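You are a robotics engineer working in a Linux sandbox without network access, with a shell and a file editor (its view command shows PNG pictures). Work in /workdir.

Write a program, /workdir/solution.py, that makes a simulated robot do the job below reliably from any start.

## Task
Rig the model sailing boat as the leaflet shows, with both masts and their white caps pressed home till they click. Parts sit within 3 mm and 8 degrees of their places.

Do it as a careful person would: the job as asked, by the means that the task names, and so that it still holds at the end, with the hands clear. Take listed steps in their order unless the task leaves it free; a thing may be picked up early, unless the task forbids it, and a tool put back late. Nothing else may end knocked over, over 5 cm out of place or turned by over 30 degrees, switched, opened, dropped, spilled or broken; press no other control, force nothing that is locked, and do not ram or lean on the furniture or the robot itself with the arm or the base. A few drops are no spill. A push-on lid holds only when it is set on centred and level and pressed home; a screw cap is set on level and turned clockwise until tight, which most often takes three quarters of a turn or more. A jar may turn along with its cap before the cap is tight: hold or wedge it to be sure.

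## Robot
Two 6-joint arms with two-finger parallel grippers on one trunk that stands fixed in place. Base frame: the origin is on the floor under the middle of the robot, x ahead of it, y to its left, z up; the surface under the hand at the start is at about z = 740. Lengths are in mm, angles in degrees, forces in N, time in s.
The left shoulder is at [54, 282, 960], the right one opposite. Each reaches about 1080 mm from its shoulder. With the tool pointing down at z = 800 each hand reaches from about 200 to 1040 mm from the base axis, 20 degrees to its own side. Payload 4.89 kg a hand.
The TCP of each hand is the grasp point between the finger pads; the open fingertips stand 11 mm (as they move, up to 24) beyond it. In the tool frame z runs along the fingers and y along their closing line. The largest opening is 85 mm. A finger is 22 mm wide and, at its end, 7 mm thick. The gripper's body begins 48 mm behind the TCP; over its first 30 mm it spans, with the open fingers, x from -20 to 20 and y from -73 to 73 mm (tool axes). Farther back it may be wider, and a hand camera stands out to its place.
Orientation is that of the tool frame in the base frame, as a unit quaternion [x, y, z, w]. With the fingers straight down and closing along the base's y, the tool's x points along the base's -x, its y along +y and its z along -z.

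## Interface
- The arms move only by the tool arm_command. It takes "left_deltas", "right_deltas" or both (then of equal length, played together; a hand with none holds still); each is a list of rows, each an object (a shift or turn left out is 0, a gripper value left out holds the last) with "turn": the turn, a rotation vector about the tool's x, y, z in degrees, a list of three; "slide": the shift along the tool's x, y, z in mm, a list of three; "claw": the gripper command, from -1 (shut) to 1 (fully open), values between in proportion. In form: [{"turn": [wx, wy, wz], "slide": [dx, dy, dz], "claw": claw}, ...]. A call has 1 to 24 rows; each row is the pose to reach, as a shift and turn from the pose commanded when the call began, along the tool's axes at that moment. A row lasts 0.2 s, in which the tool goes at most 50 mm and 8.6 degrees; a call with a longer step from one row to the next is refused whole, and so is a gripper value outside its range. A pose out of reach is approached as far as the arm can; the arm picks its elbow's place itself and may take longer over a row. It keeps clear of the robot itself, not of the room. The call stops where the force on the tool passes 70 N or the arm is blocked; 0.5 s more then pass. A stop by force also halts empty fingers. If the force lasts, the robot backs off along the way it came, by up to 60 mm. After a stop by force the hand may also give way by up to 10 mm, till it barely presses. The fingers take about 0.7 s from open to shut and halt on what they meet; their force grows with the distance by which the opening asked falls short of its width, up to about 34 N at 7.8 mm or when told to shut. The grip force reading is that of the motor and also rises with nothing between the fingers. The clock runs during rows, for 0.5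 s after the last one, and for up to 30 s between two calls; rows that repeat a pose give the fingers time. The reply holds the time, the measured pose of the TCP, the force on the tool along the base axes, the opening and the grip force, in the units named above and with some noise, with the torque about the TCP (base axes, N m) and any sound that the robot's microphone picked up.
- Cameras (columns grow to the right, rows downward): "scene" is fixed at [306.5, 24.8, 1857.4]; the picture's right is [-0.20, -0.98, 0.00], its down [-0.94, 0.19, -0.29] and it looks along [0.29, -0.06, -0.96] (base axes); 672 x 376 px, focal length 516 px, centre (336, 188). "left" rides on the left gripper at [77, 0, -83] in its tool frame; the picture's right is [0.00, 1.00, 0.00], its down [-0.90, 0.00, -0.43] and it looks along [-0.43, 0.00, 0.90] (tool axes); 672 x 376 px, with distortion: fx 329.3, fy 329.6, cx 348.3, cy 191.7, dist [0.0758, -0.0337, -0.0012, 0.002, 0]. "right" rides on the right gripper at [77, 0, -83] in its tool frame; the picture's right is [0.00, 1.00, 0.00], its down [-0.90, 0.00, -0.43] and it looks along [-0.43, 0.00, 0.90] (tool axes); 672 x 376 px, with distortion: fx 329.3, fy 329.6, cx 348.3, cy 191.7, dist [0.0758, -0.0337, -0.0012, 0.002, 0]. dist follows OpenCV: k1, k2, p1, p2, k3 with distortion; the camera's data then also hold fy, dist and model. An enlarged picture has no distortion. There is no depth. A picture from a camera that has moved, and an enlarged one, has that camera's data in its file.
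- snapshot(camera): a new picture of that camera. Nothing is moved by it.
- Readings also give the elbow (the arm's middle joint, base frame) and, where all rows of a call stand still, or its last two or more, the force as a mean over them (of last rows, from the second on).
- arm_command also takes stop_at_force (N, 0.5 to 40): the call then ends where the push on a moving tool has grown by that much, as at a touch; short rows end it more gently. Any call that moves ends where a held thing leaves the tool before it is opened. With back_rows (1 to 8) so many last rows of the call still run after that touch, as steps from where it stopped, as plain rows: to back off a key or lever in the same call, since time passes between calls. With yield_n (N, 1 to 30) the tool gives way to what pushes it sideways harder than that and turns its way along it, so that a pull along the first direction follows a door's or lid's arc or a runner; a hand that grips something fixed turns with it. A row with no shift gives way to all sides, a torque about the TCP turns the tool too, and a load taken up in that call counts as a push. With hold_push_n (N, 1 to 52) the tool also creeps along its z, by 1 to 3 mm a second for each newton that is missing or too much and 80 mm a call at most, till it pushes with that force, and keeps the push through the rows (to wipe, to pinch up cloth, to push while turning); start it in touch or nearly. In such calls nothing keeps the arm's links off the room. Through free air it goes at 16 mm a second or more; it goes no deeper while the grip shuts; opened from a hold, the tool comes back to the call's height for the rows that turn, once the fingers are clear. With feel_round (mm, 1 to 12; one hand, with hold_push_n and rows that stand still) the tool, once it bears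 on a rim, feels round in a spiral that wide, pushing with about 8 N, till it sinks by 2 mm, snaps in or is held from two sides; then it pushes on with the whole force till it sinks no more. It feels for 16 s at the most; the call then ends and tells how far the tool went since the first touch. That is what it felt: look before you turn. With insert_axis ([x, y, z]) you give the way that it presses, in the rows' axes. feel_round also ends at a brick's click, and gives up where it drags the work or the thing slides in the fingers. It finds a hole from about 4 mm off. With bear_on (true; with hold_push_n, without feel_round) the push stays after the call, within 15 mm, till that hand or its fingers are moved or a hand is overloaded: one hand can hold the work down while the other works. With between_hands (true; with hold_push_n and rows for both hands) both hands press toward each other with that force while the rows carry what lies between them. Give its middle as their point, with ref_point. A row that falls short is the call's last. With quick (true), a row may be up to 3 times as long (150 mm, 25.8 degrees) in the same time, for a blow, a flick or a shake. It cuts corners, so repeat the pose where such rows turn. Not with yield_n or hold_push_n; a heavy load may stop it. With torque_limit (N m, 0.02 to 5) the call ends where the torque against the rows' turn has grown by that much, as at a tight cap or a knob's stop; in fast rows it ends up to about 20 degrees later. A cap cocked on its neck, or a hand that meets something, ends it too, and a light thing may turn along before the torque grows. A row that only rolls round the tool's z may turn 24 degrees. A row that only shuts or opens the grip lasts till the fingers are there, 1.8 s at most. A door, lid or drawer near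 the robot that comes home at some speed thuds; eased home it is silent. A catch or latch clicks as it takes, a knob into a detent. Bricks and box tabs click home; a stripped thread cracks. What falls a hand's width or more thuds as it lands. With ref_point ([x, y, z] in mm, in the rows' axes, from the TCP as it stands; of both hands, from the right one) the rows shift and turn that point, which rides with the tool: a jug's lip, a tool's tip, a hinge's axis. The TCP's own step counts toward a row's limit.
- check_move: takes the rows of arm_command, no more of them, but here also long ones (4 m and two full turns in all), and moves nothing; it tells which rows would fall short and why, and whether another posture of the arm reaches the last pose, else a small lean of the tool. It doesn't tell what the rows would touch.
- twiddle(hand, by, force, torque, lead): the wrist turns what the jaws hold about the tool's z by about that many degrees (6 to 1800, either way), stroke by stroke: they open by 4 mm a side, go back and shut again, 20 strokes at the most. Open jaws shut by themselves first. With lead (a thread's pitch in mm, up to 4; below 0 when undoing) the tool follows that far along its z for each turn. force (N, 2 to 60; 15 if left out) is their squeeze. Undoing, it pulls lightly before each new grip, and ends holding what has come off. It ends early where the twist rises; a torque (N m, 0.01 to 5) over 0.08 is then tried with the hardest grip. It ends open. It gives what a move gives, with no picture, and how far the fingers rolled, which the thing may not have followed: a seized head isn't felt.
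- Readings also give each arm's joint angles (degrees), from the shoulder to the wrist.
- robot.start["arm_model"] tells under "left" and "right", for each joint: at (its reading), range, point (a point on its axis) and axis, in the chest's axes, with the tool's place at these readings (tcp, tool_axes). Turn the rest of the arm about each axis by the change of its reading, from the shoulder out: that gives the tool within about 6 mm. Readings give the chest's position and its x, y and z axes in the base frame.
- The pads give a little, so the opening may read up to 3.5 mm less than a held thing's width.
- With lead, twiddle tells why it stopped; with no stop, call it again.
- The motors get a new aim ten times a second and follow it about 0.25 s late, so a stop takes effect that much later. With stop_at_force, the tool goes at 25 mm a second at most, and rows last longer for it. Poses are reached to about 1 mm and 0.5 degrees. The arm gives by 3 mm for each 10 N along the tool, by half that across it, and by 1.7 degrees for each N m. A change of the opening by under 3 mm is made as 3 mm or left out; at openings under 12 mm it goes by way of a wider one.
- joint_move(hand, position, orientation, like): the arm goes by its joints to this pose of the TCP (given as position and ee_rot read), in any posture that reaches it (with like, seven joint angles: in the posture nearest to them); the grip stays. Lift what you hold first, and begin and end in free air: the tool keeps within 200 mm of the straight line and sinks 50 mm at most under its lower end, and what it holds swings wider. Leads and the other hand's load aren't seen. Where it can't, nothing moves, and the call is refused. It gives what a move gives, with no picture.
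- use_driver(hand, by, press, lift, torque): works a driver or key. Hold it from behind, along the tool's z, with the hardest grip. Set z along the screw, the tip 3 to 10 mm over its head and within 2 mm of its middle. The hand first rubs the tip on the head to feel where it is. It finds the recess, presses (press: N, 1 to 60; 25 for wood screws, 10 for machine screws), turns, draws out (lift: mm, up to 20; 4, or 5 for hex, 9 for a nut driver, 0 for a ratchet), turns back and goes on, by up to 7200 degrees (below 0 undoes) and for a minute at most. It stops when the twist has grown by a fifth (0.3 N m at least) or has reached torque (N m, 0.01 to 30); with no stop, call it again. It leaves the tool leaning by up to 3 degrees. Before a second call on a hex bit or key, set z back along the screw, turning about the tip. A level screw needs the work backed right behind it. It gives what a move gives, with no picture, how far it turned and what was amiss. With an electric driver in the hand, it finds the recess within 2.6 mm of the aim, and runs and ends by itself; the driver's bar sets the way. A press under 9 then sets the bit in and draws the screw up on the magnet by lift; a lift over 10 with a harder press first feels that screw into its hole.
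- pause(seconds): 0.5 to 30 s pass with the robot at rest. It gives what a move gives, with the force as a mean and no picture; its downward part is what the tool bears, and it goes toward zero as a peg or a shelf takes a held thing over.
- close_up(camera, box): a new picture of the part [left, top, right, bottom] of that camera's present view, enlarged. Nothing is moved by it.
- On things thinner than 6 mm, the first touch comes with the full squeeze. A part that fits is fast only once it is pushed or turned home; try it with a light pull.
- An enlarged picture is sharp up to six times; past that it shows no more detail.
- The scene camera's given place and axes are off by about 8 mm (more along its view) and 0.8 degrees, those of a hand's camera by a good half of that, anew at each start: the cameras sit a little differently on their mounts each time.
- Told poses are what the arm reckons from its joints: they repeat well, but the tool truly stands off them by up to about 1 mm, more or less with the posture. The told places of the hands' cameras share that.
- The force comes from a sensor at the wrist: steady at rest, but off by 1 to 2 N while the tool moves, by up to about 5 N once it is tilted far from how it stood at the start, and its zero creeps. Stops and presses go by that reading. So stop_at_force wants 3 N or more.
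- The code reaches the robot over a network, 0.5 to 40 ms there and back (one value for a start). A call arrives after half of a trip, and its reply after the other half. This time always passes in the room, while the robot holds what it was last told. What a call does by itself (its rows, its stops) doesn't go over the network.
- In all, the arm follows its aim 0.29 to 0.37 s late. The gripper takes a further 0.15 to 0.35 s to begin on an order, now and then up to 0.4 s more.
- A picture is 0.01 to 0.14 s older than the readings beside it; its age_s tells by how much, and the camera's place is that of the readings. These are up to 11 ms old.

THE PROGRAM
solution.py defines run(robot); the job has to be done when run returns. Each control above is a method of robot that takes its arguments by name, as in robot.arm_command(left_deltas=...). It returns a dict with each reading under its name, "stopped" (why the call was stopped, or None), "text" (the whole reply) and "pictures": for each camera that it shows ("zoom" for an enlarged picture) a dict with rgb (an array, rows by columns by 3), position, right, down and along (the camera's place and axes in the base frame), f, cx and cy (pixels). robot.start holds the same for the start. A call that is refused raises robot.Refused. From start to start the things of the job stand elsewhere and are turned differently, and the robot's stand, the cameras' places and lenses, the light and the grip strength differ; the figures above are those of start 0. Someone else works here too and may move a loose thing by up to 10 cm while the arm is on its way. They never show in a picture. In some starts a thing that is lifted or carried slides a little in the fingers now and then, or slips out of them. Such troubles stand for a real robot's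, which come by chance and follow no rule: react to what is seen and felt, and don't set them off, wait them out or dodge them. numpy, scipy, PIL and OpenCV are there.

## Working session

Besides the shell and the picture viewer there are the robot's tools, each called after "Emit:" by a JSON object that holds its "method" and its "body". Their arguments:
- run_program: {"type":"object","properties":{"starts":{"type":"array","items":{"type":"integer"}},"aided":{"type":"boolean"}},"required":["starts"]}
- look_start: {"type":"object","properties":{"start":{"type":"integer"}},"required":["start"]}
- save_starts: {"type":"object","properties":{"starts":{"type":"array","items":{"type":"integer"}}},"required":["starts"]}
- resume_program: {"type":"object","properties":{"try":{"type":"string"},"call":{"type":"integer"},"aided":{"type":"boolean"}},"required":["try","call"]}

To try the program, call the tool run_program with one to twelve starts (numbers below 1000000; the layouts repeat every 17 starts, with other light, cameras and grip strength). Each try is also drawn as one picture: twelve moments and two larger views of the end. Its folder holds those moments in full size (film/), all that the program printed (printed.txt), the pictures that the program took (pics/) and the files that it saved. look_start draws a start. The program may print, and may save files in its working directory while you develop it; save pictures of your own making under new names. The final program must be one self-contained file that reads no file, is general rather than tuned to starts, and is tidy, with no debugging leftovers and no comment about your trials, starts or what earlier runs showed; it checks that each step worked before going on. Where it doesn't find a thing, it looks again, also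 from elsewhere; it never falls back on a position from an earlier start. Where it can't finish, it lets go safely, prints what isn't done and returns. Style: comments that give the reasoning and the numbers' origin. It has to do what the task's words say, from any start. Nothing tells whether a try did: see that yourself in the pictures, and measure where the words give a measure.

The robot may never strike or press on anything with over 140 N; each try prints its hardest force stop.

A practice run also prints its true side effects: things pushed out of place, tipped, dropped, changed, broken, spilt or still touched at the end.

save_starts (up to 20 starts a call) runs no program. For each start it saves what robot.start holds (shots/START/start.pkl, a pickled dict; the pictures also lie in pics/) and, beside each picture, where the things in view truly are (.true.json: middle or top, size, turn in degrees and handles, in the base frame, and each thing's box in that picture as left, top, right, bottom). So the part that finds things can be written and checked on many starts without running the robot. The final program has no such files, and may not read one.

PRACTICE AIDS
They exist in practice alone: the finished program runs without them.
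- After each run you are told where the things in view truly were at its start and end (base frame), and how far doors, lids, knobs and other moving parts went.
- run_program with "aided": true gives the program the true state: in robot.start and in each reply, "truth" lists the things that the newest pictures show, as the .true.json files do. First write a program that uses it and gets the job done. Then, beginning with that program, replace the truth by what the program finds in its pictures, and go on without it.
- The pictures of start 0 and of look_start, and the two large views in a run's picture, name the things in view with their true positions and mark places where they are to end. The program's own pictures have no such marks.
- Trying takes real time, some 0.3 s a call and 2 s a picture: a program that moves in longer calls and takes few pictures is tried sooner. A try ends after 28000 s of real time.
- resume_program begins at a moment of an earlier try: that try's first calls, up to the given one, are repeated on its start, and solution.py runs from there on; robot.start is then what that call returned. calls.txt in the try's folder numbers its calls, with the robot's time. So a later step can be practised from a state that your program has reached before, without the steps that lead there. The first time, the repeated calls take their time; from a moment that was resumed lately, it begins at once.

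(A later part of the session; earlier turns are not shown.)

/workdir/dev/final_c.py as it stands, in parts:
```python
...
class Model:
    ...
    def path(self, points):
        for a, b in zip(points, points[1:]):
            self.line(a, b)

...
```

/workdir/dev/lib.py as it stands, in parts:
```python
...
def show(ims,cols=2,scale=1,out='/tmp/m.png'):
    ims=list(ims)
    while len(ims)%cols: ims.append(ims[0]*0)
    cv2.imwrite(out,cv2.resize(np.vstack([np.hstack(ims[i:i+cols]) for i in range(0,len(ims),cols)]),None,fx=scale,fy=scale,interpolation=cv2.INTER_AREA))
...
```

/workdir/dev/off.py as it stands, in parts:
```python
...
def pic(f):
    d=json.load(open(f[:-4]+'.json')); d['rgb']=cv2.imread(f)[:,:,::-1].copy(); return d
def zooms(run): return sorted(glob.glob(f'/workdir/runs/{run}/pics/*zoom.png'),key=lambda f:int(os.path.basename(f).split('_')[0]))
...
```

Emit:
{"method": "run_program", "body": {"starts": [122,137,139,124,127,129,130,131,132,133,135,123], "aided": false}}

```text
start 122: the program ran to its end; ended at 1529 s after 709 calls; force stops 0; side effects: none; picture: runs/049_start122/film.png
truly, at the start (base frame, mm): model boat hull middle [916.0, -91.0, 790.0], turned -79.0 degrees; hiking pole middle [685.0, -508.0, 763.0], turned 93.0 degrees; hiking pole middle [684.0, -468.0, 763.0], turned 90.0 degrees; hiking pole middle [684.0, -436.0, 763.0], turned 90.0 degrees; hiking pole middle [684.0, -404.0, 763.0], turned 90.0 degrees; hiking pole middle [684.0, -372.0, 763.0], turned 90.0 degrees; hiking pole middle [684.0, -340.0, 763.0], turned 90.0 degrees; thwart middle [637.0, -239.0, 761.0], turned 88.0 degrees; thwart middle [635.0, -195.0, 761.0], turned 90.0 degrees; thwart middle [633.0, -133.0, 761.0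], turned 89.0 degrees; water keg middle [769.0, 146.0, 758.0], turned 6.0 degrees; water keg middle [733.0, -294.0, 758.0], turned -23.0 degrees; name board middle [635.0, 65.0, 764.0], turned 90.0 degrees; steering oar middle [880.0, 284.0, 782.0], turned 90.0 degrees; mainsail middle [667.0, 273.0, 851.0], turned 90.0 degrees; foresail middle [794.0, 295.0, 837.0], turned 90.0 degrees
truly, at the end (base frame, mm): model boat hull middle [847.0, -130.0, 790.0], turned -83.0 degrees; hiking pole middle [865.0, 4.0, 830.0], turned -83.0 degrees; hiking pole middle [867.0, -27.0, 830.0], turned -83.0 degrees; hiking pole middle [868.0, -60.0, 830.0], turned 96.0 degrees; hiking pole middle [872.0, -92.0, 830.0], turned -83.0 degrees; hiking pole middle [875.0, -124.0, 830.0], turned -83.0 degrees; hiking pole middle [880.0, -156.0, 830.0], turned -84.0 degrees; thwart middle [869.0, -277.0, 828.0], turned -84.0 degrees; thwart middle [860.0, -193.0, 828.0], turned 96.0 degrees; thwart middle [827.0, 76.0, 828.0], turned -83.0 degrees; water keg middle [832.0, 36.0, 821.0], turned 67.0 degrees; water keg middle [864.0, -236.0, 821.0], turned 134.0 degrees; name board middle [785.0, -135.0, 776.0], turned -83.0 degrees; steering oar middle [821.0, 127.0, 832.0], turned -83.0 degrees; mainsail middle [818.0, -138.0, 905.0], turned -84.0 degrees; foresail middle [843.0, -242.0, 890.0], turned -84.0 degrees
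advance: the right arm was stopped on its way
advance: the foresail is caught on something
recover: no clear way for the left arm
recover: no clear way for the left arm
recover: no clear way for the left arm
The boat is rigged.

start 137: the program ran to its end; ended at 1340 s after 663 calls; force stops 0; side effects: none; picture: runs/049_start137/film.png
truly, at the start (base frame, mm): model boat hull middle [908.0, -16.0, 790.0], turned 94.0 degrees; hiking pole middle [751.0, -453.0, 763.0], turned 88.0 degrees; hiking pole middle [733.0, -418.0, 763.0], turned 90.0 degrees; hiking pole middle [733.0, -386.0, 763.0], turned 90.0 degrees; hiking pole middle [733.0, -354.0, 763.0], turned 90.0 degrees; hiking pole middle [733.0, -322.0, 763.0], turned 90.0 degrees; hiking pole middle [733.0, -290.0, 763.0], turned 90.0 degrees; thwart middle [687.0, -200.0, 761.0], turned 89.0 degrees; thwart middle [685.0, -145.0, 761.0], turned 90.0 degrees; thwart middle [685.0, -89.0, 761.0], turned 90.0 degrees; water keg middle [780.0, -146.0, 758.0], turned 173.0 degrees; water keg middle [763.0, 247.0, 758.0], turned -26.0 degrees; name board middle [685.0, 115.0, 764.0], turned 90.0 degrees; steering oar middle [930.0, 334.0, 782.0], turned 90.0 degrees; mainsail middle [595.0, 287.0, 746.0], turned -38.0 degrees; foresail middle [732.0, 414.0, 776.0], turned -171.0 degrees
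truly, at the end (base frame, mm): model boat hull middle [827.0, 41.0, 790.0], turned 97.0 degrees; hiking pole middle [811.0, -93.0, 830.0], turned 97.0 degrees; hiking pole middle [809.0, -61.0, 830.0], turned 97.0 degrees; hiking pole middle [807.0, -29.0, 830.0], turned 98.0 degrees; hiking pole middle [804.0, 2.0, 830.0], turned 97.0 degrees; hiking pole middle [799.0, 34.0, 830.0], turned 98.0 degrees; hiking pole middle [793.0, 66.0, 830.0], turned 98.0 degrees; thwart middle [803.0, 188.0, 828.0], turned 97.0 degrees; thwart middle [814.0, 103.0, 828.0], turned 98.0 degrees; thwart middle [849.0, -165.0, 828.0], turned 97.0 degrees; water keg middle [844.0, -124.0, 821.0], turned -66.0 degrees; water keg middle [808.0, 146.0, 821.0], turned 134.0 degrees; name board middle [888.0, 48.0, 776.0], turned 97.0 degrees; steering oar middle [856.0, -216.0, 832.0], turned 97.0 degrees; mainsail middle [857.0, 50.0, 905.0], turned 98.0 degrees; foresail middle [830.0, 153.0, 890.0], turned 97.0 degrees
The boat is rigged.

start 139: the program ran to its end; ended at 1245 s after 625 calls; force stops 0; side effects: none; picture: runs/049_start139/film.png
truly, at the start (base frame, mm): model boat hull middle [916.0, -92.0, 790.0], turned -80.0 degrees; hiking pole middle [685.0, -508.0, 763.0], turned 93.0 degrees; hiking pole middle [683.0, -468.0, 763.0], turned 90.0 degrees; hiking pole middle [683.0, -436.0, 763.0], turned 90.0 degrees; hiking pole middle [683.0, -404.0, 763.0], turned 90.0 degrees; hiking pole middle [683.0, -372.0, 763.0], turned 90.0 degrees; hiking pole middle [683.0, -340.0, 763.0], turned 90.0 degrees; thwart middle [637.0, -239.0, 761.0], turned 88.0 degrees; thwart middle [635.0, -195.0, 761.0], turned 90.0 degrees; thwart middle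 [633.0, -134.0, 761.0], turned 89.0 degrees; water keg middle [769.0, 146.0, 758.0], turned 6.0 degrees; water keg middle [733.0, -294.0, 758.0], turned -23.0 degrees; name board middle [635.0, 65.0, 764.0], turned 90.0 degrees; steering oar middle [880.0, 284.0, 782.0], turned 90.0 degrees; mainsail middle [667.0, 273.0, 851.0], turned 90.0 degrees; foresail middle [794.0, 295.0, 837.0], turned 90.0 degrees
truly, at the end (base frame, mm): model boat hull middle [846.0, -130.0, 790.0], turned -83.0 degrees; hiking pole middle [863.0, 3.0, 830.0], turned -83.0 degrees; hiking pole middle [866.0, -28.0, 830.0], turned -83.0 degrees; hiking pole middle [868.0, -59.0, 830.0], turned -83.0 degrees; hiking pole middle [870.0, -91.0, 830.0], turned -83.0 degrees; hiking pole middle [874.0, -123.0, 830.0], turned -83.0 degrees; hiking pole middle [880.0, -155.0, 830.0], turned -83.0 degrees; thwart middle [870.0, -277.0, 828.0], turned -84.0 degrees; thwart middle [860.0, -193.0, 828.0], turned 97.0 degrees; thwart middle [826.0, 76.0, 828.0], turned -83.0 degrees; water keg middle [864.0, -235.0, 821.0], turned -54.0 degrees; water keg middle [831.0, 36.0, 821.0], turned 11.0 degrees; name board middle [785.0, -137.0, 776.0], turned -83.0 degrees; steering oar middle [820.0, 127.0, 832.0], turned -83.0 degrees; mainsail middle [818.0, -138.0, 905.0], turned -84.0 degrees; foresail middle [843.0, -242.0, 890.0], turned -84.0 degrees
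The boat is rigged.

start 124: the program ran to its end; ended at 1165 s after 631 calls; force stops 0; side effects: none; picture: runs/049_start124/film.png
truly, at the start (base frame, mm): model boat hull middle [610.0, 68.0, 790.0], turned -86.0 degrees; hiking pole middle [771.0, 504.0, 763.0], turned -89.0 degrees; hiking pole middle [766.0, 468.0, 763.0], turned -90.0 degrees; hiking pole middle [766.0, 436.0, 763.0], turned -90.0 degrees; hiking pole middle [766.0, 404.0, 763.0], turned -90.0 degrees; hiking pole middle [766.0, 372.0, 763.0], turned -90.0 degrees; hiking pole middle [766.0, 340.0, 763.0], turned -90.0 degrees; thwart middle [813.0, 248.0, 761.0], turned -85.0 degrees; thwart middle [814.0, 187.0, 761.0], turned -90.0 degrees; thwart middle [813.0, 116.0, 759.0], turned -90.0 degrees; water keg middle [960.0, -175.0, 758.0], turned -39.0 degrees; water keg middle [868.0, 41.0, 758.0], turned -104.0 degrees; name board middle [815.0, -65.0, 764.0], turned -90.0 degrees; steering oar middle [570.0, -284.0, 782.0], turned -90.0 degrees; mainsail middle [783.0, -273.0, 851.0], turned -90.0 degrees; foresail middle [656.0, -295.0, 837.0], turned -90.0 degrees
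truly, at the end (base frame, mm): model boat hull middle [610.0, 68.0, 790.0], turned -86.0 degrees; hiking pole middle [642.0, 42.0, 830.0], turned -86.0 degrees; hiking pole middle [639.0, 73.0, 830.0], turned -86.0 degrees; hiking pole middle [636.0, 105.0, 830.0], turned -87.0 degrees; hiking pole middle [635.0, 201.0, 830.0], turned -86.0 degrees; hiking pole middle [634.0, 169.0, 830.0], turned -86.0 degrees; hiking pole middle [634.0, 137.0, 830.0], turned -86.0 degrees; thwart middle [625.0, -80.0, 828.0], turned -86.0 degrees; thwart middle [620.0, 4.0, 828.0], turned -87.0 degrees; thwart middle [602.0, 275.0, 828.0], turned -86.0 degrees; water keg middle [621.0, -38.0, 821.0], turned -50.0 degrees; water keg middle [605.0, 234.0, 821.0], turned -126.0 degrees; name board middle [548.0, 65.0, 776.0], turned -86.0 degrees; steering oar middle [599.0, 326.0, 832.0], turned -86.0 degrees; mainsail middle [581.0, 62.0, 905.0], turned -87.0 degrees; foresail middle [600.0, -44.0, 890.0], turned -86.0 degrees
advance: the foresail's cap is not where it was
The boat is rigged.

start 127: the program ran to its end; ended at 1260 s after 640 calls; force stops 0; side effects: none; picture: runs/049_start127/film.png
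truly, at the start (base frame, mm): model boat hull middle [575.0, 84.0, 790.0], turned -90.0 degrees; hiking pole middle [716.0, 500.0, 763.0], turned -90.0 degrees; hiking pole middle [716.0, 468.0, 763.0], turned -90.0 degrees; hiking pole middle [716.0, 436.0, 763.0], turned -90.0 degrees; hiking pole middle [716.0, 404.0, 763.0], turned -90.0 degrees; hiking pole middle [716.0, 372.0, 763.0], turned -90.0 degrees; hiking pole middle [716.0, 340.0, 763.0], turned -90.0 degrees; thwart middle [765.0, 251.0, 761.0], turned -90.0 degrees; thwart middle [765.0, 195.0, 761.0], turned -90.0 degrees; thwart middle [765.0, 139.0, 761.0], turned -90.0 degrees; water keg middle [685.0, -52.0, 751.0], turned 91.0 degrees; water keg middle [678.0, -240.0, 758.0], turned 1.0 degrees; name board middle [765.0, -65.0, 764.0], turned -90.0 degrees; steering oar middle [520.0, -284.0, 782.0], turned -90.0 degrees; mainsail middle [852.0, -246.0, 749.0], turned 155.0 degrees; foresail middle [634.0, -462.0, 746.0], turned 134.0 degrees
truly, at the end (base frame, mm): model boat hull middle [575.0, 84.0, 790.0], turned -90.0 degrees; hiking pole middle [608.0, 214.0, 830.0], turned -90.0 degrees; hiking pole middle [607.0, 183.0, 830.0], turned -89.0 degrees; hiking pole middle [605.0, 151.0, 830.0], turned -90.0 degrees; hiking pole middle [604.0, 119.0, 830.0], turned -90.0 degrees; hiking pole middle [605.0, 86.0, 830.0], turned -90.0 degrees; hiking pole middle [606.0, 54.0, 830.0], turned -90.0 degrees; thwart middle [580.0, -66.0, 828.0], turned -90.0 degrees; thwart middle [580.0, 20.0, 828.0], turned -90.0 degrees; thwart middle [580.0, 290.0, 828.0], turned -90.0 degrees; water keg middle [580.0, -23.0, 821.0], turned -169.0 degrees; water keg middle [580.0, 250.0, 821.0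], turned 39.0 degrees; name board middle [514.0, 84.0, 776.0], turned -90.0 degrees; steering oar middle [580.0, 342.0, 832.0], turned -90.0 degrees; mainsail middle [545.0, 79.0, 905.0], turned -90.0 degrees; perch ring middle [428.0, -623.0, 750.0], turned -90.0 degrees
advance: the fingers missed the aft keg
The boat is rigged.

start 129: the program ran to its end; ended at 1286 s after 633 calls; force stops 0; side effects: none; picture: runs/049_start129/film.png
truly, at the start (base frame, mm): model boat hull middle [675.0, 66.0, 790.0], turned 90.0 degrees; hiking pole middle [533.0, -350.0, 763.0], turned 90.0 degrees; hiking pole middle [533.0, -318.0, 763.0], turned 90.0 degrees; hiking pole middle [533.0, -286.0, 763.0], turned 90.0 degrees; hiking pole middle [533.0, -254.0, 763.0], turned 90.0 degrees; hiking pole middle [533.0, -222.0, 763.0], turned 90.0 degrees; hiking pole middle [533.0, -190.0, 763.0], turned 90.0 degrees; thwart middle [480.0, -91.0, 761.0], turned 94.0 degrees; thwart middle [485.0, -45.0, 761.0], turned 90.0 degrees; thwart middle [484.0, 51.0, 751.0], turned 93.0 degrees; water keg middle [543.0, 200.0, 758.0], turned -30.0 degrees; name board middle [485.0, 215.0, 764.0], turned 90.0 degrees; steering oar middle [730.0, 434.0, 782.0], turned 90.0 degrees; mainsail middle [496.0, 446.0, 773.0], turned 70.0 degrees; foresail middle [644.0, 445.0, 837.0], turned 90.0 degrees; masthead cap middle [851.0, 240.0, 749.0], turned 62.0 degrees
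truly, at the end (base frame, mm): model boat hull middle [675.0, 66.0, 790.0], turned 90.0 degrees; hiking pole middle [642.0, -66.0, 830.0], turned 90.0 degrees; hiking pole middle [644.0, -33.0, 830.0], turned 90.0 degrees; hiking pole middle [647.0, -1.0, 830.0], turned 90.0 degrees; hiking pole middle [647.0, 30.0, 830.0], turned 90.0 degrees; hiking pole middle [647.0, 63.0, 830.0], turned 90.0 degrees; hiking pole middle [645.0, 94.0, 830.0], turned 90.0 degrees; thwart middle [670.0, 215.0, 828.0], turned 90.0 degrees; thwart middle [670.0, 130.0, 828.0], turned 90.0 degrees; thwart middle [670.0, -141.0, 828.0], turned -90.0 degrees; water keg middle [669.0, -101.0, 821.0], turned -128.0 degrees; name board middle [737.0, 65.0, 776.0], turned 90.0 degrees; steering oar middle [671.0, -192.0, 832.0], turned 90.0 degrees; mainsail middle [705.0, 71.0, 905.0], turned 90.0 degrees; foresail middle [693.0, 177.0, 890.0], turned 90.0 degrees; masthead cap middle [670.0, 130.0, 1006.0], turned 63.0 degrees
advance: the name board slipped out of the fingers
advance: the aft keg is not where it was
advance: the left arm was stopped on its way
The boat is rigged.

start 130: the program ran to its end; ended at 3297 s after 1608 calls; force stops 0; side effects: none; picture: runs/049_start130/film.png
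truly, at the start (base frame, mm): model boat hull middle [856.0, -25.0, 790.0], turned 91.0 degrees; hiking pole middle [683.0, -400.0, 763.0], turned 90.0 degrees; hiking pole middle [683.0, -368.0, 763.0], turned 90.0 degrees; hiking pole middle [683.0, -336.0, 763.0], turned 90.0 degrees; hiking pole middle [683.0, -304.0, 763.0], turned 90.0 degrees; hiking pole middle [683.0, -272.0, 763.0], turned 90.0 degrees; hiking pole middle [680.0, -237.0, 763.0], turned 90.0 degrees; thwart middle [629.0, -139.0, 761.0], turned 88.0 degrees; thwart middle [635.0, -95.0, 761.0], turned 90.0 degrees; thwart middle [635.0, -39.0, 761.0], turned 90.0 degrees; water keg middle [728.0, -99.0, 758.0], turned -55.0 degrees; water keg middle [563.0, -289.0, 758.0], turned 158.0 degrees; name board middle [635.0, 165.0, 764.0], turned 90.0 degrees; steering oar middle [880.0, 384.0, 782.0], turned 90.0 degrees; mainsail middle [667.0, 373.0, 851.0], turned 90.0 degrees; foresail middle [1052.0, 379.0, 746.0], turned -140.0 degrees
truly, at the end (base frame, mm): model boat hull middle [783.0, 29.0, 790.0], turned 94.0 degrees; hiking pole middle [758.0, -104.0, 830.0], turned 95.0 degrees; hiking pole middle [759.0, -71.0, 830.0], turned 94.0 degrees; hiking pole middle [758.0, -40.0, 830.0], turned 94.0 degrees; hiking pole middle [757.0, -7.0, 830.0], turned 94.0 degrees; hiking pole middle [754.0, 25.0, 830.0], turned 94.0 degrees; hiking pole middle [750.0, 57.0, 830.0], turned 94.0 degrees; thwart middle [767.0, 177.0, 828.0], turned 94.0 degrees; thwart middle [773.0, 93.0, 828.0], turned 94.0 degrees; thwart middle [792.0, -177.0, 828.0], turned 94.0 degrees; water keg middle [789.0, -136.0, 821.0], turned 103.0 degrees; water keg middle [770.0, 136.0, 821.0], turned -127.0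 degrees; name board middle [844.0, 33.0, 776.0], turned 94.0 degrees; steering oar middle [796.0, -228.0, 832.0], turned 94.0 degrees; mainsail middle [813.0, 36.0, 905.0], turned 94.0 degrees; foresail middle [794.0, 142.0, 890.0], turned 96.0 degrees
advance: the left arm was stopped on its way
advance: the fingers met something on their way to the foresail's cap
advance: no clear way for the left arm
advance: no clear way for the left arm
advance: the left arm was stopped on its way
advance: the fingers met something on their way to the foresail's cap
advance: the fingers met something on their way to the foresail's cap
advance: the fingers met something on their way to the foresail's cap
advance: the fingers met something on their way to the foresail's cap
advance: the fingers met something on their way to the foresail's cap
advance: the fingers met something on their way to the foresail's cap
advance: the fingers met something on their way to the foresail's cap
advance: the fingers met something on their way to the foresail's cap
advance: the fingers met something on their way to the foresail's cap
advance: the fingers met something on their way to the foresail's cap
advance: the fingers met something on their way to the foresail's cap
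advance: the fingers met something on their way to the foresail's cap
advance: the fingers met something on their way to the foresail's cap
advance: the fingers met something on their way to the foresail's cap
advance: the fingers met something on their way to the foresail's cap
Not done: foresail's cap

start 131: the program ran to its end; ended at 1135 s after 589 calls; force stops 0; side effects: none; picture: runs/049_start131/film.png
truly, at the start (base frame, mm): model boat hull middle [662.0, 24.0, 790.0], turned -92.0 degrees; hiking pole middle [821.0, 460.0, 763.0], turned -94.0 degrees; hiking pole middle [816.0, 418.0, 763.0], turned -90.0 degrees; hiking pole middle [816.0, 386.0, 763.0], turned -90.0 degrees; hiking pole middle [816.0, 354.0, 763.0], turned -90.0 degrees; hiking pole middle [816.0, 322.0, 763.0], turned -90.0 degrees; hiking pole middle [816.0, 290.0, 763.0], turned -90.0 degrees; thwart middle [862.0, 196.0, 761.0], turned -92.0 degrees; thwart middle [865.0, 145.0, 761.0], turned -90.0 degrees; thwart middle [865.0, 59.0, 757.0], turned -86.0 degrees; water keg middle [785.0, 157.0, 758.0], turned 123.0 degrees; water keg middle [783.0, 108.0, 758.0], turned -15.0 degrees; name board middle [865.0, -115.0, 764.0], turned -90.0 degrees; steering oar middle [620.0, -334.0, 782.0], turned -90.0 degrees; mainsail middle [927.0, -320.0, 750.0], turned 160.0 degrees; foresail middle [839.0, -451.0, 757.0], turned 124.0 degrees
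truly, at the end (base frame, mm): model boat hull middle [662.0, 24.0, 790.0], turned -92.0 degrees; hiking pole middle [700.0, 153.0, 830.0], turned -92.0 degrees; hiking pole middle [696.0, 122.0, 830.0], turned -92.0 degrees; hiking pole middle [694.0, 90.0, 830.0], turned -92.0 degrees; hiking pole middle [691.0, 58.0, 830.0], turned -92.0 degrees; hiking pole middle [690.0, 26.0, 830.0], turned -92.0 degrees; hiking pole middle [691.0, -6.0, 830.0], turned -92.0 degrees; thwart middle [661.0, -125.0, 828.0], turned -92.0 degrees; thwart middle [665.0, -41.0, 828.0], turned -92.0 degrees; thwart middle [674.0, 230.0, 828.0], turned -92.0 degrees; water keg middle [663.0, -83.0, 821.0], turned 143.0 degrees; water keg middle [673.0, 190.0, 821.0], turned 64.0 degrees; name board middle [600.0, 28.0, 776.0], turned -92.0 degrees; steering oar middle [676.0, 282.0, 832.0], turned -92.0 degrees; mainsail middle [633.0, 21.0, 905.0], turned -93.0 degrees; foresail middle [641.0, -86.0, 890.0], turned -92.0 degrees
advance: the name board slipped out of the fingers
The boat is rigged.

start 132: the program ran to its end; ended at 1189 s after 621 calls; force stops 0; side effects: none; picture: runs/049_start132/film.png
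truly, at the start (base frame, mm): model boat hull middle [603.0, 43.0, 790.0], turned -91.0 degrees; hiking pole middle [766.0, 450.0, 763.0], turned -90.0 degrees; hiking pole middle [766.0, 418.0, 763.0], turned -90.0 degrees; hiking pole middle [766.0, 386.0, 763.0], turned -90.0 degrees; hiking pole middle [766.0, 354.0, 763.0], turned -90.0 degrees; hiking pole middle [766.0, 322.0, 763.0], turned -90.0 degrees; hiking pole middle [771.0, 280.0, 763.0], turned -90.0 degrees; thwart middle [815.0, 201.0, 761.0], turned -90.0 degrees; thwart middle [813.0, 158.0, 761.0], turned -91.0 degrees; thwart middle [815.0, 89.0, 761.0], turned -90.0 degrees; water keg middle [848.0, -135.0, 766.0], turned 5.0 degrees; water keg middle [745.0, 109.0, 758.0], turned 68.0 degrees; name board middle [815.0, -115.0, 764.0], turned -90.0 degrees; steering oar middle [570.0, -334.0, 782.0], turned -90.0 degrees; mainsail middle [848.0, -320.0, 750.0], turned 166.0 degrees; foresail middle [764.0, -461.0, 746.0], turned 128.0 degrees
truly, at the end (base frame, mm): model boat hull middle [603.0, 43.0, 790.0], turned -91.0 degrees; hiking pole middle [638.0, 173.0, 830.0], turned -90.0 degrees; hiking pole middle [635.0, 141.0, 830.0], turned -91.0 degrees; hiking pole middle [633.0, 109.0, 830.0], turned -91.0 degrees; hiking pole middle [632.0, 77.0, 830.0], turned -91.0 degrees; hiking pole middle [632.0, 45.0, 830.0], turned -91.0 degrees; hiking pole middle [633.0, 13.0, 830.0], turned -91.0 degrees; thwart middle [607.0, -107.0, 828.0], turned -91.0 degrees; thwart middle [607.0, -21.0, 828.0], turned -91.0 degrees; thwart middle [611.0, 249.0, 828.0], turned -91.0 degrees; water keg middle [607.0, -64.0, 821.0], turned -80.0 degrees; water keg middle [610.0, 209.0, 821.0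], turned -177.0 degrees; name board middle [542.0, 44.0, 776.0], turned -91.0 degrees; steering oar middle [611.0, 301.0, 832.0], turned -91.0 degrees; mainsail middle [574.0, 39.0, 905.0], turned -91.0 degrees; foresail middle [585.0, -68.0, 890.0], turned -92.0 degrees
advance: the mainsail's cap is not where it was
The boat is rigged.

start 133: the program ran to its end; ended at 1127 s after 590 calls; force stops 0; side effects: none; picture: runs/049_start133/film.png
truly, at the start (base frame, mm): model boat hull middle [568.0, -90.0, 790.0], turned -89.0 degrees; hiking pole middle [702.0, 359.0, 763.0], turned -87.0 degrees; hiking pole middle [716.0, 318.0, 763.0], turned -90.0 degrees; hiking pole middle [716.0, 286.0, 763.0], turned -90.0 degrees; hiking pole middle [716.0, 254.0, 763.0], turned -90.0 degrees; hiking pole middle [716.0, 222.0, 763.0], turned -90.0 degrees; hiking pole middle [716.0, 190.0, 763.0], turned -90.0 degrees; thwart middle [765.0, 101.0, 761.0], turned -90.0 degrees; thwart middle [764.0, 35.0, 761.0], turned -88.0 degrees; thwart middle [765.0, -11.0, 761.0], turned -90.0 degrees; water keg middle [694.0, -208.0, 758.0], turned 122.0 degrees; water keg middle [678.0, -366.0, 758.0], turned -116.0 degrees; name board middle [765.0, -215.0, 764.0], turned -90.0 degrees; steering oar middle [520.0, -434.0, 782.0], turned -90.0 degrees; mainsail middle [860.0, -497.0, 747.0], turned -110.0 degrees; foresail middle [473.0, -472.0, 748.0], turned -106.0 degrees
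truly, at the end (base frame, mm): model boat hull middle [568.0, -90.0, 790.0], turned -89.0 degrees; hiking pole middle [598.0, 42.0, 830.0], turned -89.0 degrees; hiking pole middle [597.0, 9.0, 830.0], turned -88.0 degrees; hiking pole middle [595.0, -23.0, 830.0], turned -88.0 degrees; hiking pole middle [595.0, -55.0, 830.0], turned -88.0 degrees; hiking pole middle [596.0, -87.0, 830.0], turned -89.0 degrees; hiking pole middle [599.0, -119.0, 830.0], turned -88.0 degrees; thwart middle [577.0, -239.0, 828.0], turned -89.0 degrees; thwart middle [574.0, -154.0, 828.0], turned -88.0 degrees; thwart middle [568.0, 116.0, 828.0], turned -88.0 degrees; water keg middle [576.0, -197.0, 821.0], turned 160.0 degrees; water keg middle [569.0, 76.0, 821.0], turned -158.0 degrees; name board middle [506.0, -90.0, 776.0], turned -89.0 degrees; steering oar middle [567.0, 168.0, 832.0], turned -88.0 degrees; mainsail middle [538.0, -96.0, 905.0], turned -89.0 degrees; foresail middle [554.0, -201.0, 890.0], turned -90.0 degrees
The boat is rigged.

start 135: the program ran to its end; ended at 1072 s after 556 calls; force stops 0; side effects: none; picture: runs/049_start135/film.png
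truly, at the start (base frame, mm): model boat hull middle [608.0, 27.0, 790.0], turned -90.0 degrees; hiking pole middle [766.0, 450.0, 763.0], turned -90.0 degrees; hiking pole middle [766.0, 418.0, 763.0], turned -90.0 degrees; hiking pole middle [766.0, 386.0, 763.0], turned -90.0 degrees; hiking pole middle [766.0, 354.0, 763.0], turned -90.0 degrees; hiking pole middle [766.0, 322.0, 763.0], turned -90.0 degrees; hiking pole middle [766.0, 290.0, 763.0], turned -90.0 degrees; thwart middle [817.0, 194.0, 761.0], turned -79.0 degrees; thwart middle [815.0, 145.0, 761.0], turned -90.0 degrees; thwart middle [818.0, 84.0, 761.0], turned -89.0 degrees; water keg middle [718.0, -75.0, 758.0], turned -141.0 degrees; water keg middle [726.0, 160.0, 758.0], turned -129.0 degrees; name board middle [815.0, -115.0, 764.0], turned -90.0 degrees; steering oar middle [570.0, -334.0, 782.0], turned -90.0 degrees; mainsail middle [887.0, -305.0, 748.0], turned -33.0 degrees; foresail middle [656.0, -345.0, 837.0], turned -90.0 degrees
truly, at the end (base frame, mm): model boat hull middle [608.0, 26.0, 790.0], turned -90.0 degrees; hiking pole middle [643.0, 157.0, 830.0], turned -90.0 degrees; hiking pole middle [640.0, 126.0, 830.0], turned -90.0 degrees; hiking pole middle [638.0, 93.0, 830.0], turned -90.0 degrees; hiking pole middle [637.0, 61.0, 830.0], turned -91.0 degrees; hiking pole middle [637.0, 30.0, 830.0], turned -90.0 degrees; hiking pole middle [639.0, -3.0, 830.0], turned -90.0 degrees; thwart middle [613.0, -123.0, 828.0], turned -91.0 degrees; thwart middle [613.0, -38.0, 828.0], turned -91.0 degrees; thwart middle [613.0, 233.0, 828.0], turned -90.0 degrees; water keg middle [613.0, -80.0, 821.0], turned -8.0 degrees; water keg middle [614.0, 192.0, 821.0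], turned 88.0 degrees; name board middle [547.0, 28.0, 776.0], turned -90.0 degrees; steering oar middle [614.0, 284.0, 832.0], turned -90.0 degrees; mainsail middle [579.0, 22.0, 905.0], turned -91.0 degrees; foresail middle [591.0, -85.0, 890.0], turned -91.0 degrees
The boat is rigged.

start 123: the program ran to its end; ended at 1106 s after 589 calls; force stops 0; side effects: none; picture: runs/049_start123/film.png
truly, at the start (base frame, mm): model boat hull middle [527.0, 206.0, 790.0], turned -79.0 degrees; hiking pole middle [788.0, 507.0, 763.0], turned -87.0 degrees; hiking pole middle [766.0, 468.0, 763.0], turned -90.0 degrees; hiking pole middle [766.0, 436.0, 763.0], turned -90.0 degrees; hiking pole middle [766.0, 404.0, 763.0], turned -90.0 degrees; hiking pole middle [766.0, 372.0, 763.0], turned -90.0 degrees; hiking pole middle [766.0, 340.0, 763.0], turned -90.0 degrees; thwart middle [815.0, 251.0, 761.0], turned -90.0 degrees; thwart middle [815.0, 195.0, 761.0], turned -90.0 degrees; thwart middle [817.0, 152.0, 761.0], turned -91.0 degrees; water keg middle [897.0, 352.0, 758.0], turned 106.0 degrees; water keg middle [818.0, 89.0, 766.0], turned 180.0 degrees; name board middle [815.0, -65.0, 764.0], turned -90.0 degrees; steering oar middle [570.0, -284.0, 782.0], turned -90.0 degrees; mainsail middle [888.0, -252.0, 746.0], turned -62.0 degrees; foresail middle [481.0, -140.0, 746.0], turned 0.0 degrees
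truly, at the end (base frame, mm): model boat hull middle [527.0, 206.0, 790.0], turned -79.0 degrees; hiking pole middle [534.0, 341.0, 830.0], turned -78.0 degrees; hiking pole middle [537.0, 309.0, 830.0], turned -78.0 degrees; hiking pole middle [542.0, 277.0, 830.0], turned -79.0 degrees; hiking pole middle [548.0, 245.0, 830.0], turned -78.0 degrees; hiking pole middle [555.0, 215.0, 830.0], turned -78.0 degrees; hiking pole middle [563.0, 183.0, 830.0], turned -79.0 degrees; thwart middle [562.0, 62.0, 828.0], turned -79.0 degrees; thwart middle [545.0, 144.0, 828.0], turned -78.0 degrees; thwart middle [490.0, 410.0, 828.0], turned -79.0 degrees; water keg middle [498.0, 370.0, 821.0], turned 73.0 degrees; water keg middle [554.0, 102.0, 821.0], turned 98.0 degrees; name board middle [466.0, 195.0, 776.0], turned -79.0 degrees; steering oar middle [480.0, 460.0, 832.0], turned -79.0 degrees; mainsail middle [498.0, 195.0, 905.0], turned -78.0 degrees; foresail middle [532.0, 94.0, 890.0], turned -79.0 degrees
advance: the aft keg is not where it was
The boat is rigged.
```

```bash
cd /workdir/runs/049_start130; wc -l calls.txt; head -3 calls.txt | cut -c1-400; grep -n -i "stop" calls.txt | grep -v "stop_at_force" | cut -c1-300 | head -30; ls pics | wc -l
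```

```text
1608 calls.txt
1 5.6 s arm_command
2 8.9 s arm_command
3 13.2 s arm_command
1394
```

View /workdir/runs/049_start130/film.png

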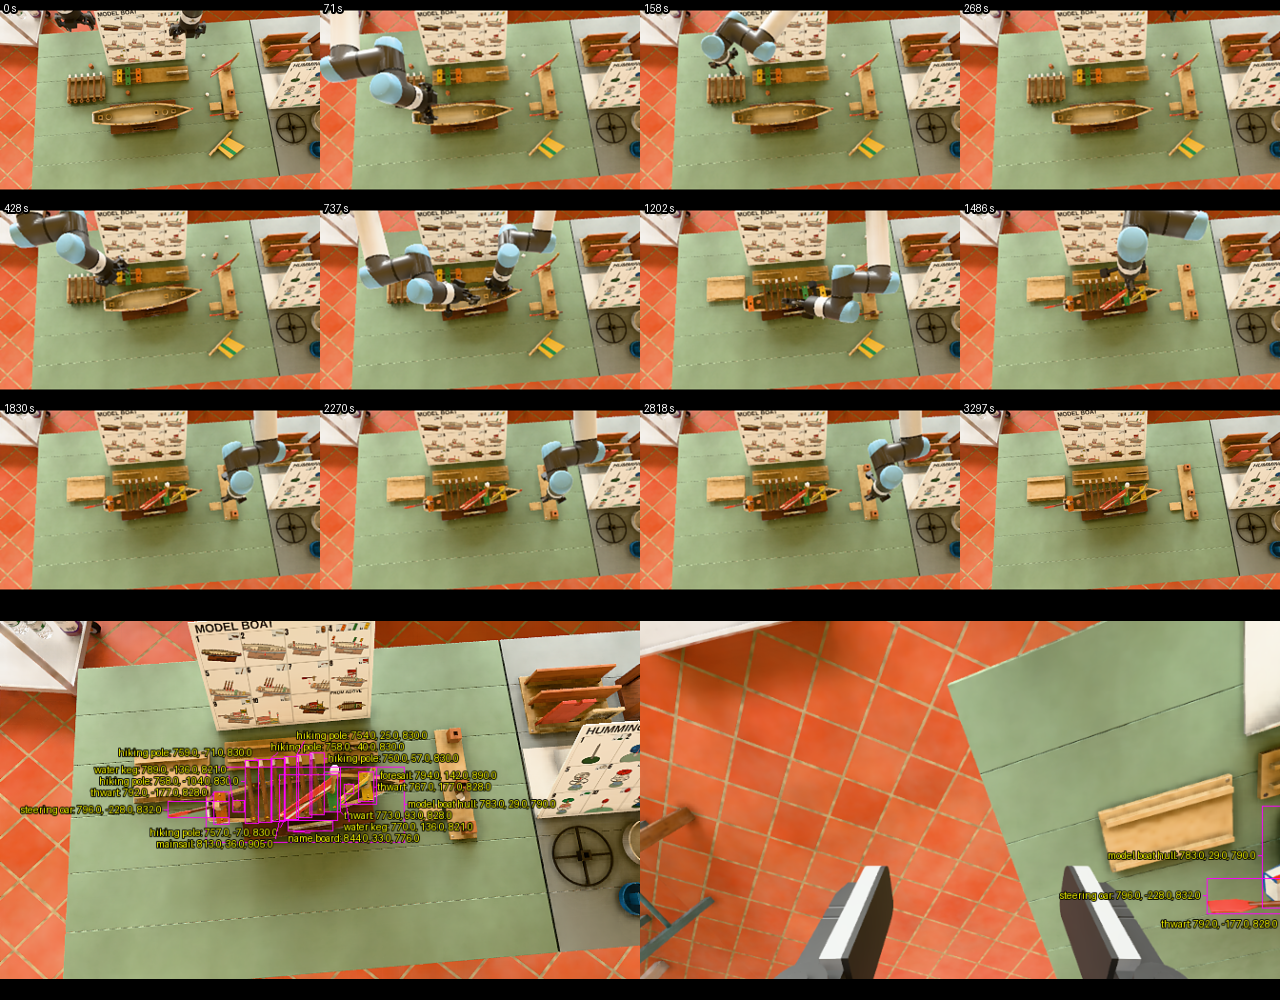

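```bash
cd /workdir; cat src/h_handling.py
```

```text
# ---------------------------------------------------------------------------- picking and placing

SNAP = 56.0                             # push fits take up to 45 N; the robot stops by itself at 70
GIVE = np.array([0.15, 0.15, 0.3])      # mm per N along the tool's axes, from the task
PLAY = 2.6                              # a part this near its landing is down


class Handler(Lookout):
    """The moves that take one part to its seat."""

    def measure_held(self, part, views):
        """Find how a part sits in the fingers: it can slide and swing in the plane of the pads, and roll if round."""
        arm, solids = part.carrier, self.solids(part)
        rods = part.model.solids[part.model.solids.rounds & (abs(2 * part.model.solids.halves[:, 0] - part.grip.width) < 1)]
        y = arm.tool[:3, 1]
        z = unit(np.cross((part.pose @ rods.frames[0])[:3, 2], y)) if len(rods.frames) else arm.tool[:3, 2]
        about = pose(apply(part.pose, [part.grip.point])[0], np.column_stack([np.cross(y, z), y, z]))
        trust = (1.5, 0.7, 1.5, 2 if len(rods.frames) else 0.6, 3, 0.6) if views[0].arm is arm else (2.5, 2, 2.5, 2, 4, 2)
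        fit = polish(part.model, part.pose, views, solids, trust, about, arm.tool @ part.gripped)
        if fit.support < 0.75 and fit.seen > 10:
            slides = RANDOM.normal(size=(6000, 6)) * (7, 0, 7, 3, 14, 1) * RANDOM.random((6000, 1))
            if fit.support < SURE - 0.15:       # a long part may have swung right down by its own weight
                slides[::2, 4] = RANDOM.uniform(-100, 100, 3000)
            seeds = about @ pose(slides[:, :3], turn(slides[:, 3:])) @ inverse(about) @ part.pose
            for T in search(part.model, seeds, masks_for(views), 2.5, 12):
                if not len(rods.frames):        # a flat face stays flat on its pad
                    T = pose(about[:3, 3], turn(swing(T[:3, :3] @ part.grip.tool[:3, 1], y))) @ shifted(T, -about[:3, 3])
                slid = refine(part.model, T, views, solids, trust, about)
                if slid.support > max(fit.support + 0.07, SURE) and slid.seen > fit.seen / 2 and self.plausible(part, slid.pose, solids):
                    fit = slid
        if fit.support > SURE - 0.15:
            part.put(fit.pose, arm)
        if fit.support > SURE and (len(views) > 1 or norm(fit.pose[:3, 3] - (arm.tool @ part.gripped)[:3, 3]) > 4):
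            part.gripped = part.offset
        return fit.support > SURE - 0.15 or fit.seen < 30

    def check_grip(self, part):
        if part.carrier.opening < part.grip.width - 4.5:
            raise Trouble(f"the {part.name} slipped out of the fingers")

    def recheck(self, part, view):
        """A last picture before the fingers close in: someone may have moved the part."""
        fit = polish(part.model, part.pose, [view], self.solids(part), (1.2, 1.2, 1, 1, 1, 3))
        best = max([fit] + self.candidates(part, [view], [part.pose]), key=lambda fit: fit.support)
        if fit.support < best.support - 0.07:
            fit = best
        # One picture tells depth poorly, so the fit is slid along the line of sight to the known height.
        middle = apply(fit.pose, [part.model.middle])[0]
        ray = middle - view.eye
        T = part.twin(shifted(fit.pose, ray * (part.middle[2] - middle[2]) / min(ray[2], -0.5 * norm(ray))))
        if fit.support < SURE - 0.05 or norm(apply(T, part.model.marks) - apply(part.pose, part.model.marks)).max() > 6:
            raise Trouble(f"the {part.name} is not where it was")
        part.put(T, part.carrier)

    def grasp(self, part, hold, slack=SLACK):
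        """Close the fingers on a part that lies somewhere or is in the other hand."""
        arm, grip = hold.arm, hold.grip
        part.failures[tuple(grip.point)] += 1           # until the grip has proved itself
        part.misses += 1
        self.give_way(arm)
        self.travel(arm, backed(part.pose @ grip.tool, BACK), grip.width + 2 * slack)
        view = self.shoot(arm, apply(part.pose, part.model.marks))
        if not part.held:
            self.recheck(part, view)
        elif not self.measure_held(part, [view]):
            raise Trouble(f"the {part.name} is not in the hand as it was")
        tool = part.pose @ grip.tool
        arm.move(backed(tool, 30), step=15)
        # In the air the two arms can disagree by as much as a shallow bite, so an empty grip is tried again deeper.
        for deeper in (1.5, 4.5, 7.5) if part.held else (0,):
            arm.glide(backed(tool, -deeper), step=2.5, stop_at_force=6)
            if norm(arm.tool[:3, 3] - backed(tool, -deeper)[:3, 3]) > 2.2:
                raise Trouble(f"the fingers met something on their way to the {part.name}")
            arm.set_fingers(0)
            if grip.width - 4 < arm.opening < grip.width + 2.5:
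                break
            arm.set_fingers(max(grip.width, arm.opening) + 2 * slack)
        else:
            raise Trouble(f"the fingers missed the {part.name}")
        part.failures[tuple(grip.point)] -= 1
        aside = apply(inverse(arm.tool) @ part.pose, [grip.point])[0, 1]        # shutting has centred it
        part.put(shifted(part.pose, arm.tool[:3, :3] @ (0, -aside, 0.7 * deeper)), arm)
        part.grip, part.gripped, part.setbacks, part.misses = grip, part.offset, 0, 0
        part.done = part.clicked = False

    def lift(self, part, crawl=False):
        """Raise a part that has just been gripped; with crawl, draw it out along the fingers instead."""
        arm = part.carrier
        low = raised(arm.tool, CRAWL)
        way = (low, backed(low, BACK)) if crawl else (raised(arm.tool, part.entry + RISE),)
        for _ in range(1 if crawl else 2):      # a peg that binds in its socket is free once the hand has given way
            stopped = arm.glide(*way, step=4, stop_at_force=15)["stopped"]
            self.check_grip(part)
            if not stopped:
                return
        raise Trouble(f"the {part.name} is caught on something")

    def let_go(self, part, onto=None):
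        arm = part.carrier
        arm.set_fingers(part.grip.width + 2 * LOOSE)
        part.put(part.pose, onto)
        part.doubtful = True
        arm.move(backed(arm.tool, BACK), step=12)

    def hand_over(self, part, stage, hold):
        giver, width = part.carrier, part.grip.width
        self.give_way(giver)
        self.travel(giver, stage @ inverse(part.offset))
        self.check_grip(part)
        self.measure_held(part, [self.shoot(giver, apply(part.pose, part.model.marks))])
        self.grasp(part, hold)
        giver.set_fingers(width + 2 * SLACK)
        giver.move(backed(giver.tool, BACK), step=12)
        hold.arm.read(self.robot.pause(seconds=0.5))
        self.give_way(hold.arm)

    def put_down(self, part, stage):
        """Lower a held part onto the table until it touches."""
        arm = part.carrier
        self.travel(arm, raised(stage, 30) @ inverse(part.offset))
        self.check_grip(part)
        self.measure_held(part, [self.shoot(arm, apply(part.pose, part.model.marks))])
        tool = stage @ inverse(part.offset)
        arm.glide(raised(tool, 8), step=4, stop_at_force=6)
        arm.glide(raised(tool, -3), step=1, stop_at_force=4)
        self.let_go(part)
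        part.moves += 1

    def line_up(self, part, landing, watchers):
        """Measure the held part and its seat in the same pictures, so that the cameras' own errors cancel."""
        self.check_grip(part)
        seat = part.seat() @ landing
        near = part.model.marks[norm(part.model.marks[:, None] - part.mating).min(1) < 70]
        views = [self.shoot(arm, np.vstack([apply(part.pose, near), apply(seat, part.mating)]), 24) for arm in watchers]
        # Only the thing that is to carry the part has to be in plain sight.
        if not self.agree(views, part.bases(), seat[:3, 3])[-1]:
            raise Trouble(f"the {part.base.name} is not where it was")
        if not self.measure_held(part, views):
            raise Trouble(f"the {part.name} is not in the hand as it was")

    def post_watcher(self, part, landing):
        """The hand's own camera can't tell depth, so the free arm watches from the side, if it can get there."""
        arm, tool = part.carrier, part.seat() @ landing @ inverse(part.offset)
        joint = apply(raised(part.pose, np.array([0, -4, -9])), part.mating).reshape(-1, 3)
        lower = RANDOM.permutation(part.model.skin[norm(part.model.skin[:, None] - part.mating).min(1) < 20])[:30]
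        points = np.vstack([joint] * 4 + [apply(part.pose, lower)])
        swept = np.vstack([arm.skin(T, arm.opening + 2 * LOOSE) for T in (tool, backed(tool, BACK))])
        with contextlib.suppress(Trouble):
            return [arm, self.take_post(points, [part], [unit((arm.tool @ CAMERA)[:3, 3] - joint.mean(0))], 24, 50, swept)]
        return [arm]

    def insert(self, part, landing):
        """Lower a held part into its seat, lining it up anew where it stops short; returns the arms that watch."""
        arm = part.carrier

        def tool_at(height):
            return raised(part.seat() @ landing, height) @ inverse(part.offset)

        def heights():
            return (apply(part.pose, part.mating) - apply(part.seat() @ landing, part.mating))[:, 2]

        self.travel(arm, tool_at(part.entry + RISE))
        self.line_up(part, landing, [arm])
        arm.glide(tool_at(part.entry + 12), step=3, stop_at_force=6)
        watchers, rim = self.post_watcher(part, landing), part.entry
        play = PLAY + 2 * (part.crown is not None)      # what can be pushed home may stand that much higher
        for attempt in range(4):
            # The joints stick by half a millimetre when they reverse, so each correction goes with a step down.
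            self.line_up(part, landing, watchers)
            arm.glide(tool_at(rim + 4), step=2, stop_at_force=6)
            self.line_up(part, landing, watchers)
            arm.glide(tool_at(rim + 1), tool_at(-3), stop_at_force=5)
            # Once a part has entered, feeling round further than its play drags the light hull along.
            if attempt and heights().max() > play and not arm.clicked:
                radius = 3 if heights().min() > part.entry - 2 else 1.5
                arm.send([arm.tool] * 2, hold_push_n=9, feel_round=radius, insert_axis=(-arm.tool[2, :3]).tolist())
            self.line_up(part, landing, watchers)
            if part.perched():      # the cameras tell a board's place along its slot least well
                arm.glide(shifted(arm.tool, 2.5 * part.downhill()), stop_at_force=5)
                arm.glide(raised(arm.tool, -2 - heights().min()), stop_at_force=5)
                return watchers
            if heights().max() < play or arm.clicked:
                return watchers
            rim = min(heights().max(), part.entry)
            arm.glide(raised(arm.tool, 3), tool_at(rim + 9), step=2, stop_at_force=8)
        raise Trouble(f"the {part.name} does not go into its place")

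    def bear_down(self, arm, most, travel):
        """Push straight down with growing force, up to a click or the given travel, and ease off again."""
        def push_with(force):
            # The arm is a spring: aim it so that it pushes as asked, and sideways forces die away.
            R, lacking = arm.tool[:3, :3], force * Z - (arm.force - arm.unloaded)
            return arm.send([shifted(arm.tool, -R @ (GIVE * (lacking @ R)))] * 2)

        lowest = arm.tool[2, 3] - travel
        for force in np.append(steps(8, most, 8), most):
            if arm.clicked or push_with(force)["stopped"] or arm.tool[2, 3] < lowest:
                break
        for _ in range(5):
            if norm(arm.force - arm.unloaded) > 4:
                push_with(1)

    def place(self, part, landing):
        arm = part.carrier
        self.give_way(arm)
        arm.clicked = False
        watchers = self.insert(part, landing)
        if part.clicks:
            self.bear_down(arm, SNAP, 3)    # past that the grip is sliding, as it does from about 22 N
            part.clicked = arm.clicked
        self.let_go(part, part.base)
        return watchers

    def poise_tips(self, part, point, rise, stroke=0 * Z):
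        """Bring shut fingertips to rise above a point; returns the arm, and its pose with them at the point."""
        slant, bearing, yaw = patch(range(0, 41, 5), range(0, 360, 30), range(0, 360, 30)).T
        leans = (turn(bearing[:, None] * Z) @ Y) * slant[:, None]
        tools, points = pose(point, tool_axes(leans, yaw)) @ pose(-fingertip(0) * Z), self.skin(part)

        def extra(a, i):
            # The hand arrives at speed, with no stop at a touch, so it needs more room there.
            arrival = cramp(self.clearance(self.arms[a], raised(tools[i], rise)[None], 0, points) - 4)
            return arrival + max(room(self, self.arms[a], shifted(tools[i], by), 0, points, rise) for by in steps(0 * Z, stroke, 15))

        for _, (a, i) in ranked(np.array([strain(arm, tools, rise, 8) for arm in self.arms]), extra, 1500):
            arm = self.arms[a]
            self.give_way(arm)
            self.travel(arm, raised(tools[i], rise), 0)
            arm.set_fingers(0)
            return arm, tools[i]
        raise Trouble(f"the fingertips cannot get at the {part.name}")

    def push_home(self, part):
        """Press on the crown of a part that has started into its seat."""
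        crown, home = apply(part.pose, [part.crown])[0], apply(part.seat(), [part.crown])[0]
        arm, tool = self.poise_tips(part, np.append(crown[:2], home[2]), crown[2] - home[2] + RISE)
        arm.clicked = False
        if arm.glide(raised(tool, -3), stop_at_force=4)["stopped"]:
            if part.slotted:            # the board may be wedged aslant in its slot, so its top is drawn upright
                arm.glide(shifted(arm.tool, (home - crown) * (1, 1, 0) - Z), stop_at_force=5)
            self.bear_down(arm, SNAP if part.clicks else 8, crown[2] - home[2] + 3)
        part.clicked |= part.clicks and arm.clicked
        arm.move(raised(arm.tool, 12), backed(raised(arm.tool, 12), BACK - 12), step=12)
        return [arm]

    def shove(self, part):
        """Push a perched board along its slot by its high end, till that drops in and is out of the fingers' way."""
        way, high = part.downhill(), max(apply(part.pose, part.mating * (1, 1, -1)), key=lambda corner: corner[2])
        stroke = way * (12 + max(way @ (part.seat()[:3, 3] - part.middle), 2))
        arm, tool = self.poise_tips(part, high - 17 * way - 6 * Z, RISE, stroke)       # a finger is 22 mm wide
        if not arm.glide(tool, step=2, stop_at_force=4)["stopped"]:
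            arm.glide(shifted(tool, stroke), stop_at_force=4)
        arm.move(raised(arm.tool, 12), backed(raised(arm.tool, 12), BACK - 12), step=12)
        return [arm]
```

```bash
cd /workdir/runs/049_start130; cat printed.txt | head; awk '$4!="close_up"' calls.txt | awk '$4=="pause"{print}' | head -12; ls pics | grep -c zoom.png; ls pics | sed -n '1,6p;500,506p'; awk '$2>1480 && $2<1800' calls.txt | awk '{printf "%s:%s:%s ", $1, int($2), substr($4,1,1)}'
```

```text
advance: the left arm was stopped on its way
advance: the fingers met something on their way to the foresail's cap
advance: no clear way for the left arm
advance: no clear way for the left arm
advance: the left arm was stopped on its way
advance: the fingers met something on their way to the foresail's cap
advance: the fingers met something on their way to the foresail's cap
advance: the fingers met something on their way to the foresail's cap
advance: the fingers met something on their way to the foresail's cap
advance: the fingers met something on their way to the foresail's cap
89 232.4 s pause
90 233.5 s pause
123 309.0 s pause
125 313.9 s pause
207 534.6 s pause
208 535.6 s pause
217 584.0 s pause
218 585.1 s pause
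546 1244.9 s pause
614 1380.5 s pause
677 1506.0 s pause
678 1507.0 s pause
694
000_left.json
000_left.png
000_right.json
000_right.png
000_scene.json
000_scene.png
1424_zoom.png
1426_zoom.json
1426_zoom.png
1428_zoom.json
1428_zoom.png
1430_zoom.json
1430_zoom.png
668:1485:a 669:1487:a 670:1491:a 671:1491:c 672:1492:a 673:1496:a 674:1497:a 675:1500:a 676:1505:a 677:1506:p 678:1507:p 679:1510:a 680:1510:c 681:1515:a 682:1515:c 683:1520:a 684:1524:a 685:1524:c 686:1535:a 687:1537:a 688:1537:c 689:1539:a 690:1539:c 691:1543:a 692:1543:c 693:1547:a 694:1547:c 695:1550:a 696:1551:c 697:1556:a 698:1556:c 699:1557:a 700:1557:c 701:1559:a 702:1559:c 703:1560:a 704:1560:c 705:1561:a 706:1561:c 707:1564:a 708:1564:c 709:1568:a 710:1569:a 711:1573:a 712:1573:c 713:1575:a 714:1575:c 715:1580:a 716:1580:c 717:1582:a 718:1582:c 719:1584:a 720:1584:c 721:1588:a 722:1588:c 723:1591:a 724:1591:c 725:1608:a 726:1609:a 727:1609:c 728:1611:a 729:1613:a 730:1614:p 731:1618:a 732:1619:p 733:1625:a 734:1625:c 735:1629:a 736:1629:c 737:1633:a 738:1638:a 739:1638:c 740:1649:a 741:1649:c 742:1652:a 743:1652:c 744:1656:a 745:1656:c 746:1659:a 747:1659:c 748:1663:a 749:1663:c 750:1667:a 751:1667:c 752:1670:a 753:1670:c 754:1671:a 755:1671:c 756:1672:a 757:1672:c 758:1674:a 759:1674:c 760:1676:a 761:1676:c 762:1681:a 763:1684:a 764:1684:c 765:1687:a 766:1687:c 767:1704:a 768:1704:c 769:1705:a 770:1707:a 771:1708:p 772:1712:a 773:1713:p 774:1718:a 775:1718:c 776:1723:a 777:1723:c 778:1726:a 779:1726:c 780:1735:a 781:1735:c 782:1741:a 783:1741:c 784:1744:a 785:1744:c 786:1748:a 787:1748:c 788:1750:a 789:1750:c 790:1753:a 791:1753:c 792:1756:a 793:1756:c 794:1757:a 795:1757:c 796:1759:a 797:1759:c 798:1761:a 799:1761:c 800:1763:a 801:1763:c 802:1767:a 803:1767:c 804:1767:c 805:1769:a 806:1769:c 807:1769:c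 808:1771:a 809:1771:c 810:1771:c 811:1773:a 812:1773:c 813:1774:c 814:1775:a 815:1775:c 816:1776:c 817:1780:a 818:1784:a 819:1784:c 820:1784:c 821:1786:a 822:1786:c 823:1786:c 824:1788:a 825:1788:c 826:1788:c 827:1790:a 828:1790:c 829:1790:c 830:1792:a 831:1792:c 832:1792:c 833:1799:a 
```

```bash
cd /workdir/dev; cat > t1.py <<'EOF'
from off import *
fs=zooms('049_start130'); n=lambda f:int(os.path.basename(f).split('_')[0])
ims=[]
want=[f for f in fs if 664<=n(f)<=675 or 711<=n(f)<=728 or 760<=n(f)<=769]
for f in want:
    d=pic(f); im=cv2.resize(d['rgb'][:,:,::-1],(448,250)).copy(); cv2.putText(im,f"{n(f)} {np.round(d['position']).astype(int).tolist()}",(4,16),0,.5,(255,0,255),2); ims.append(im)
show(ims,4,0.9)
EOF
python3 t1.py
```

```text
(no output)
```

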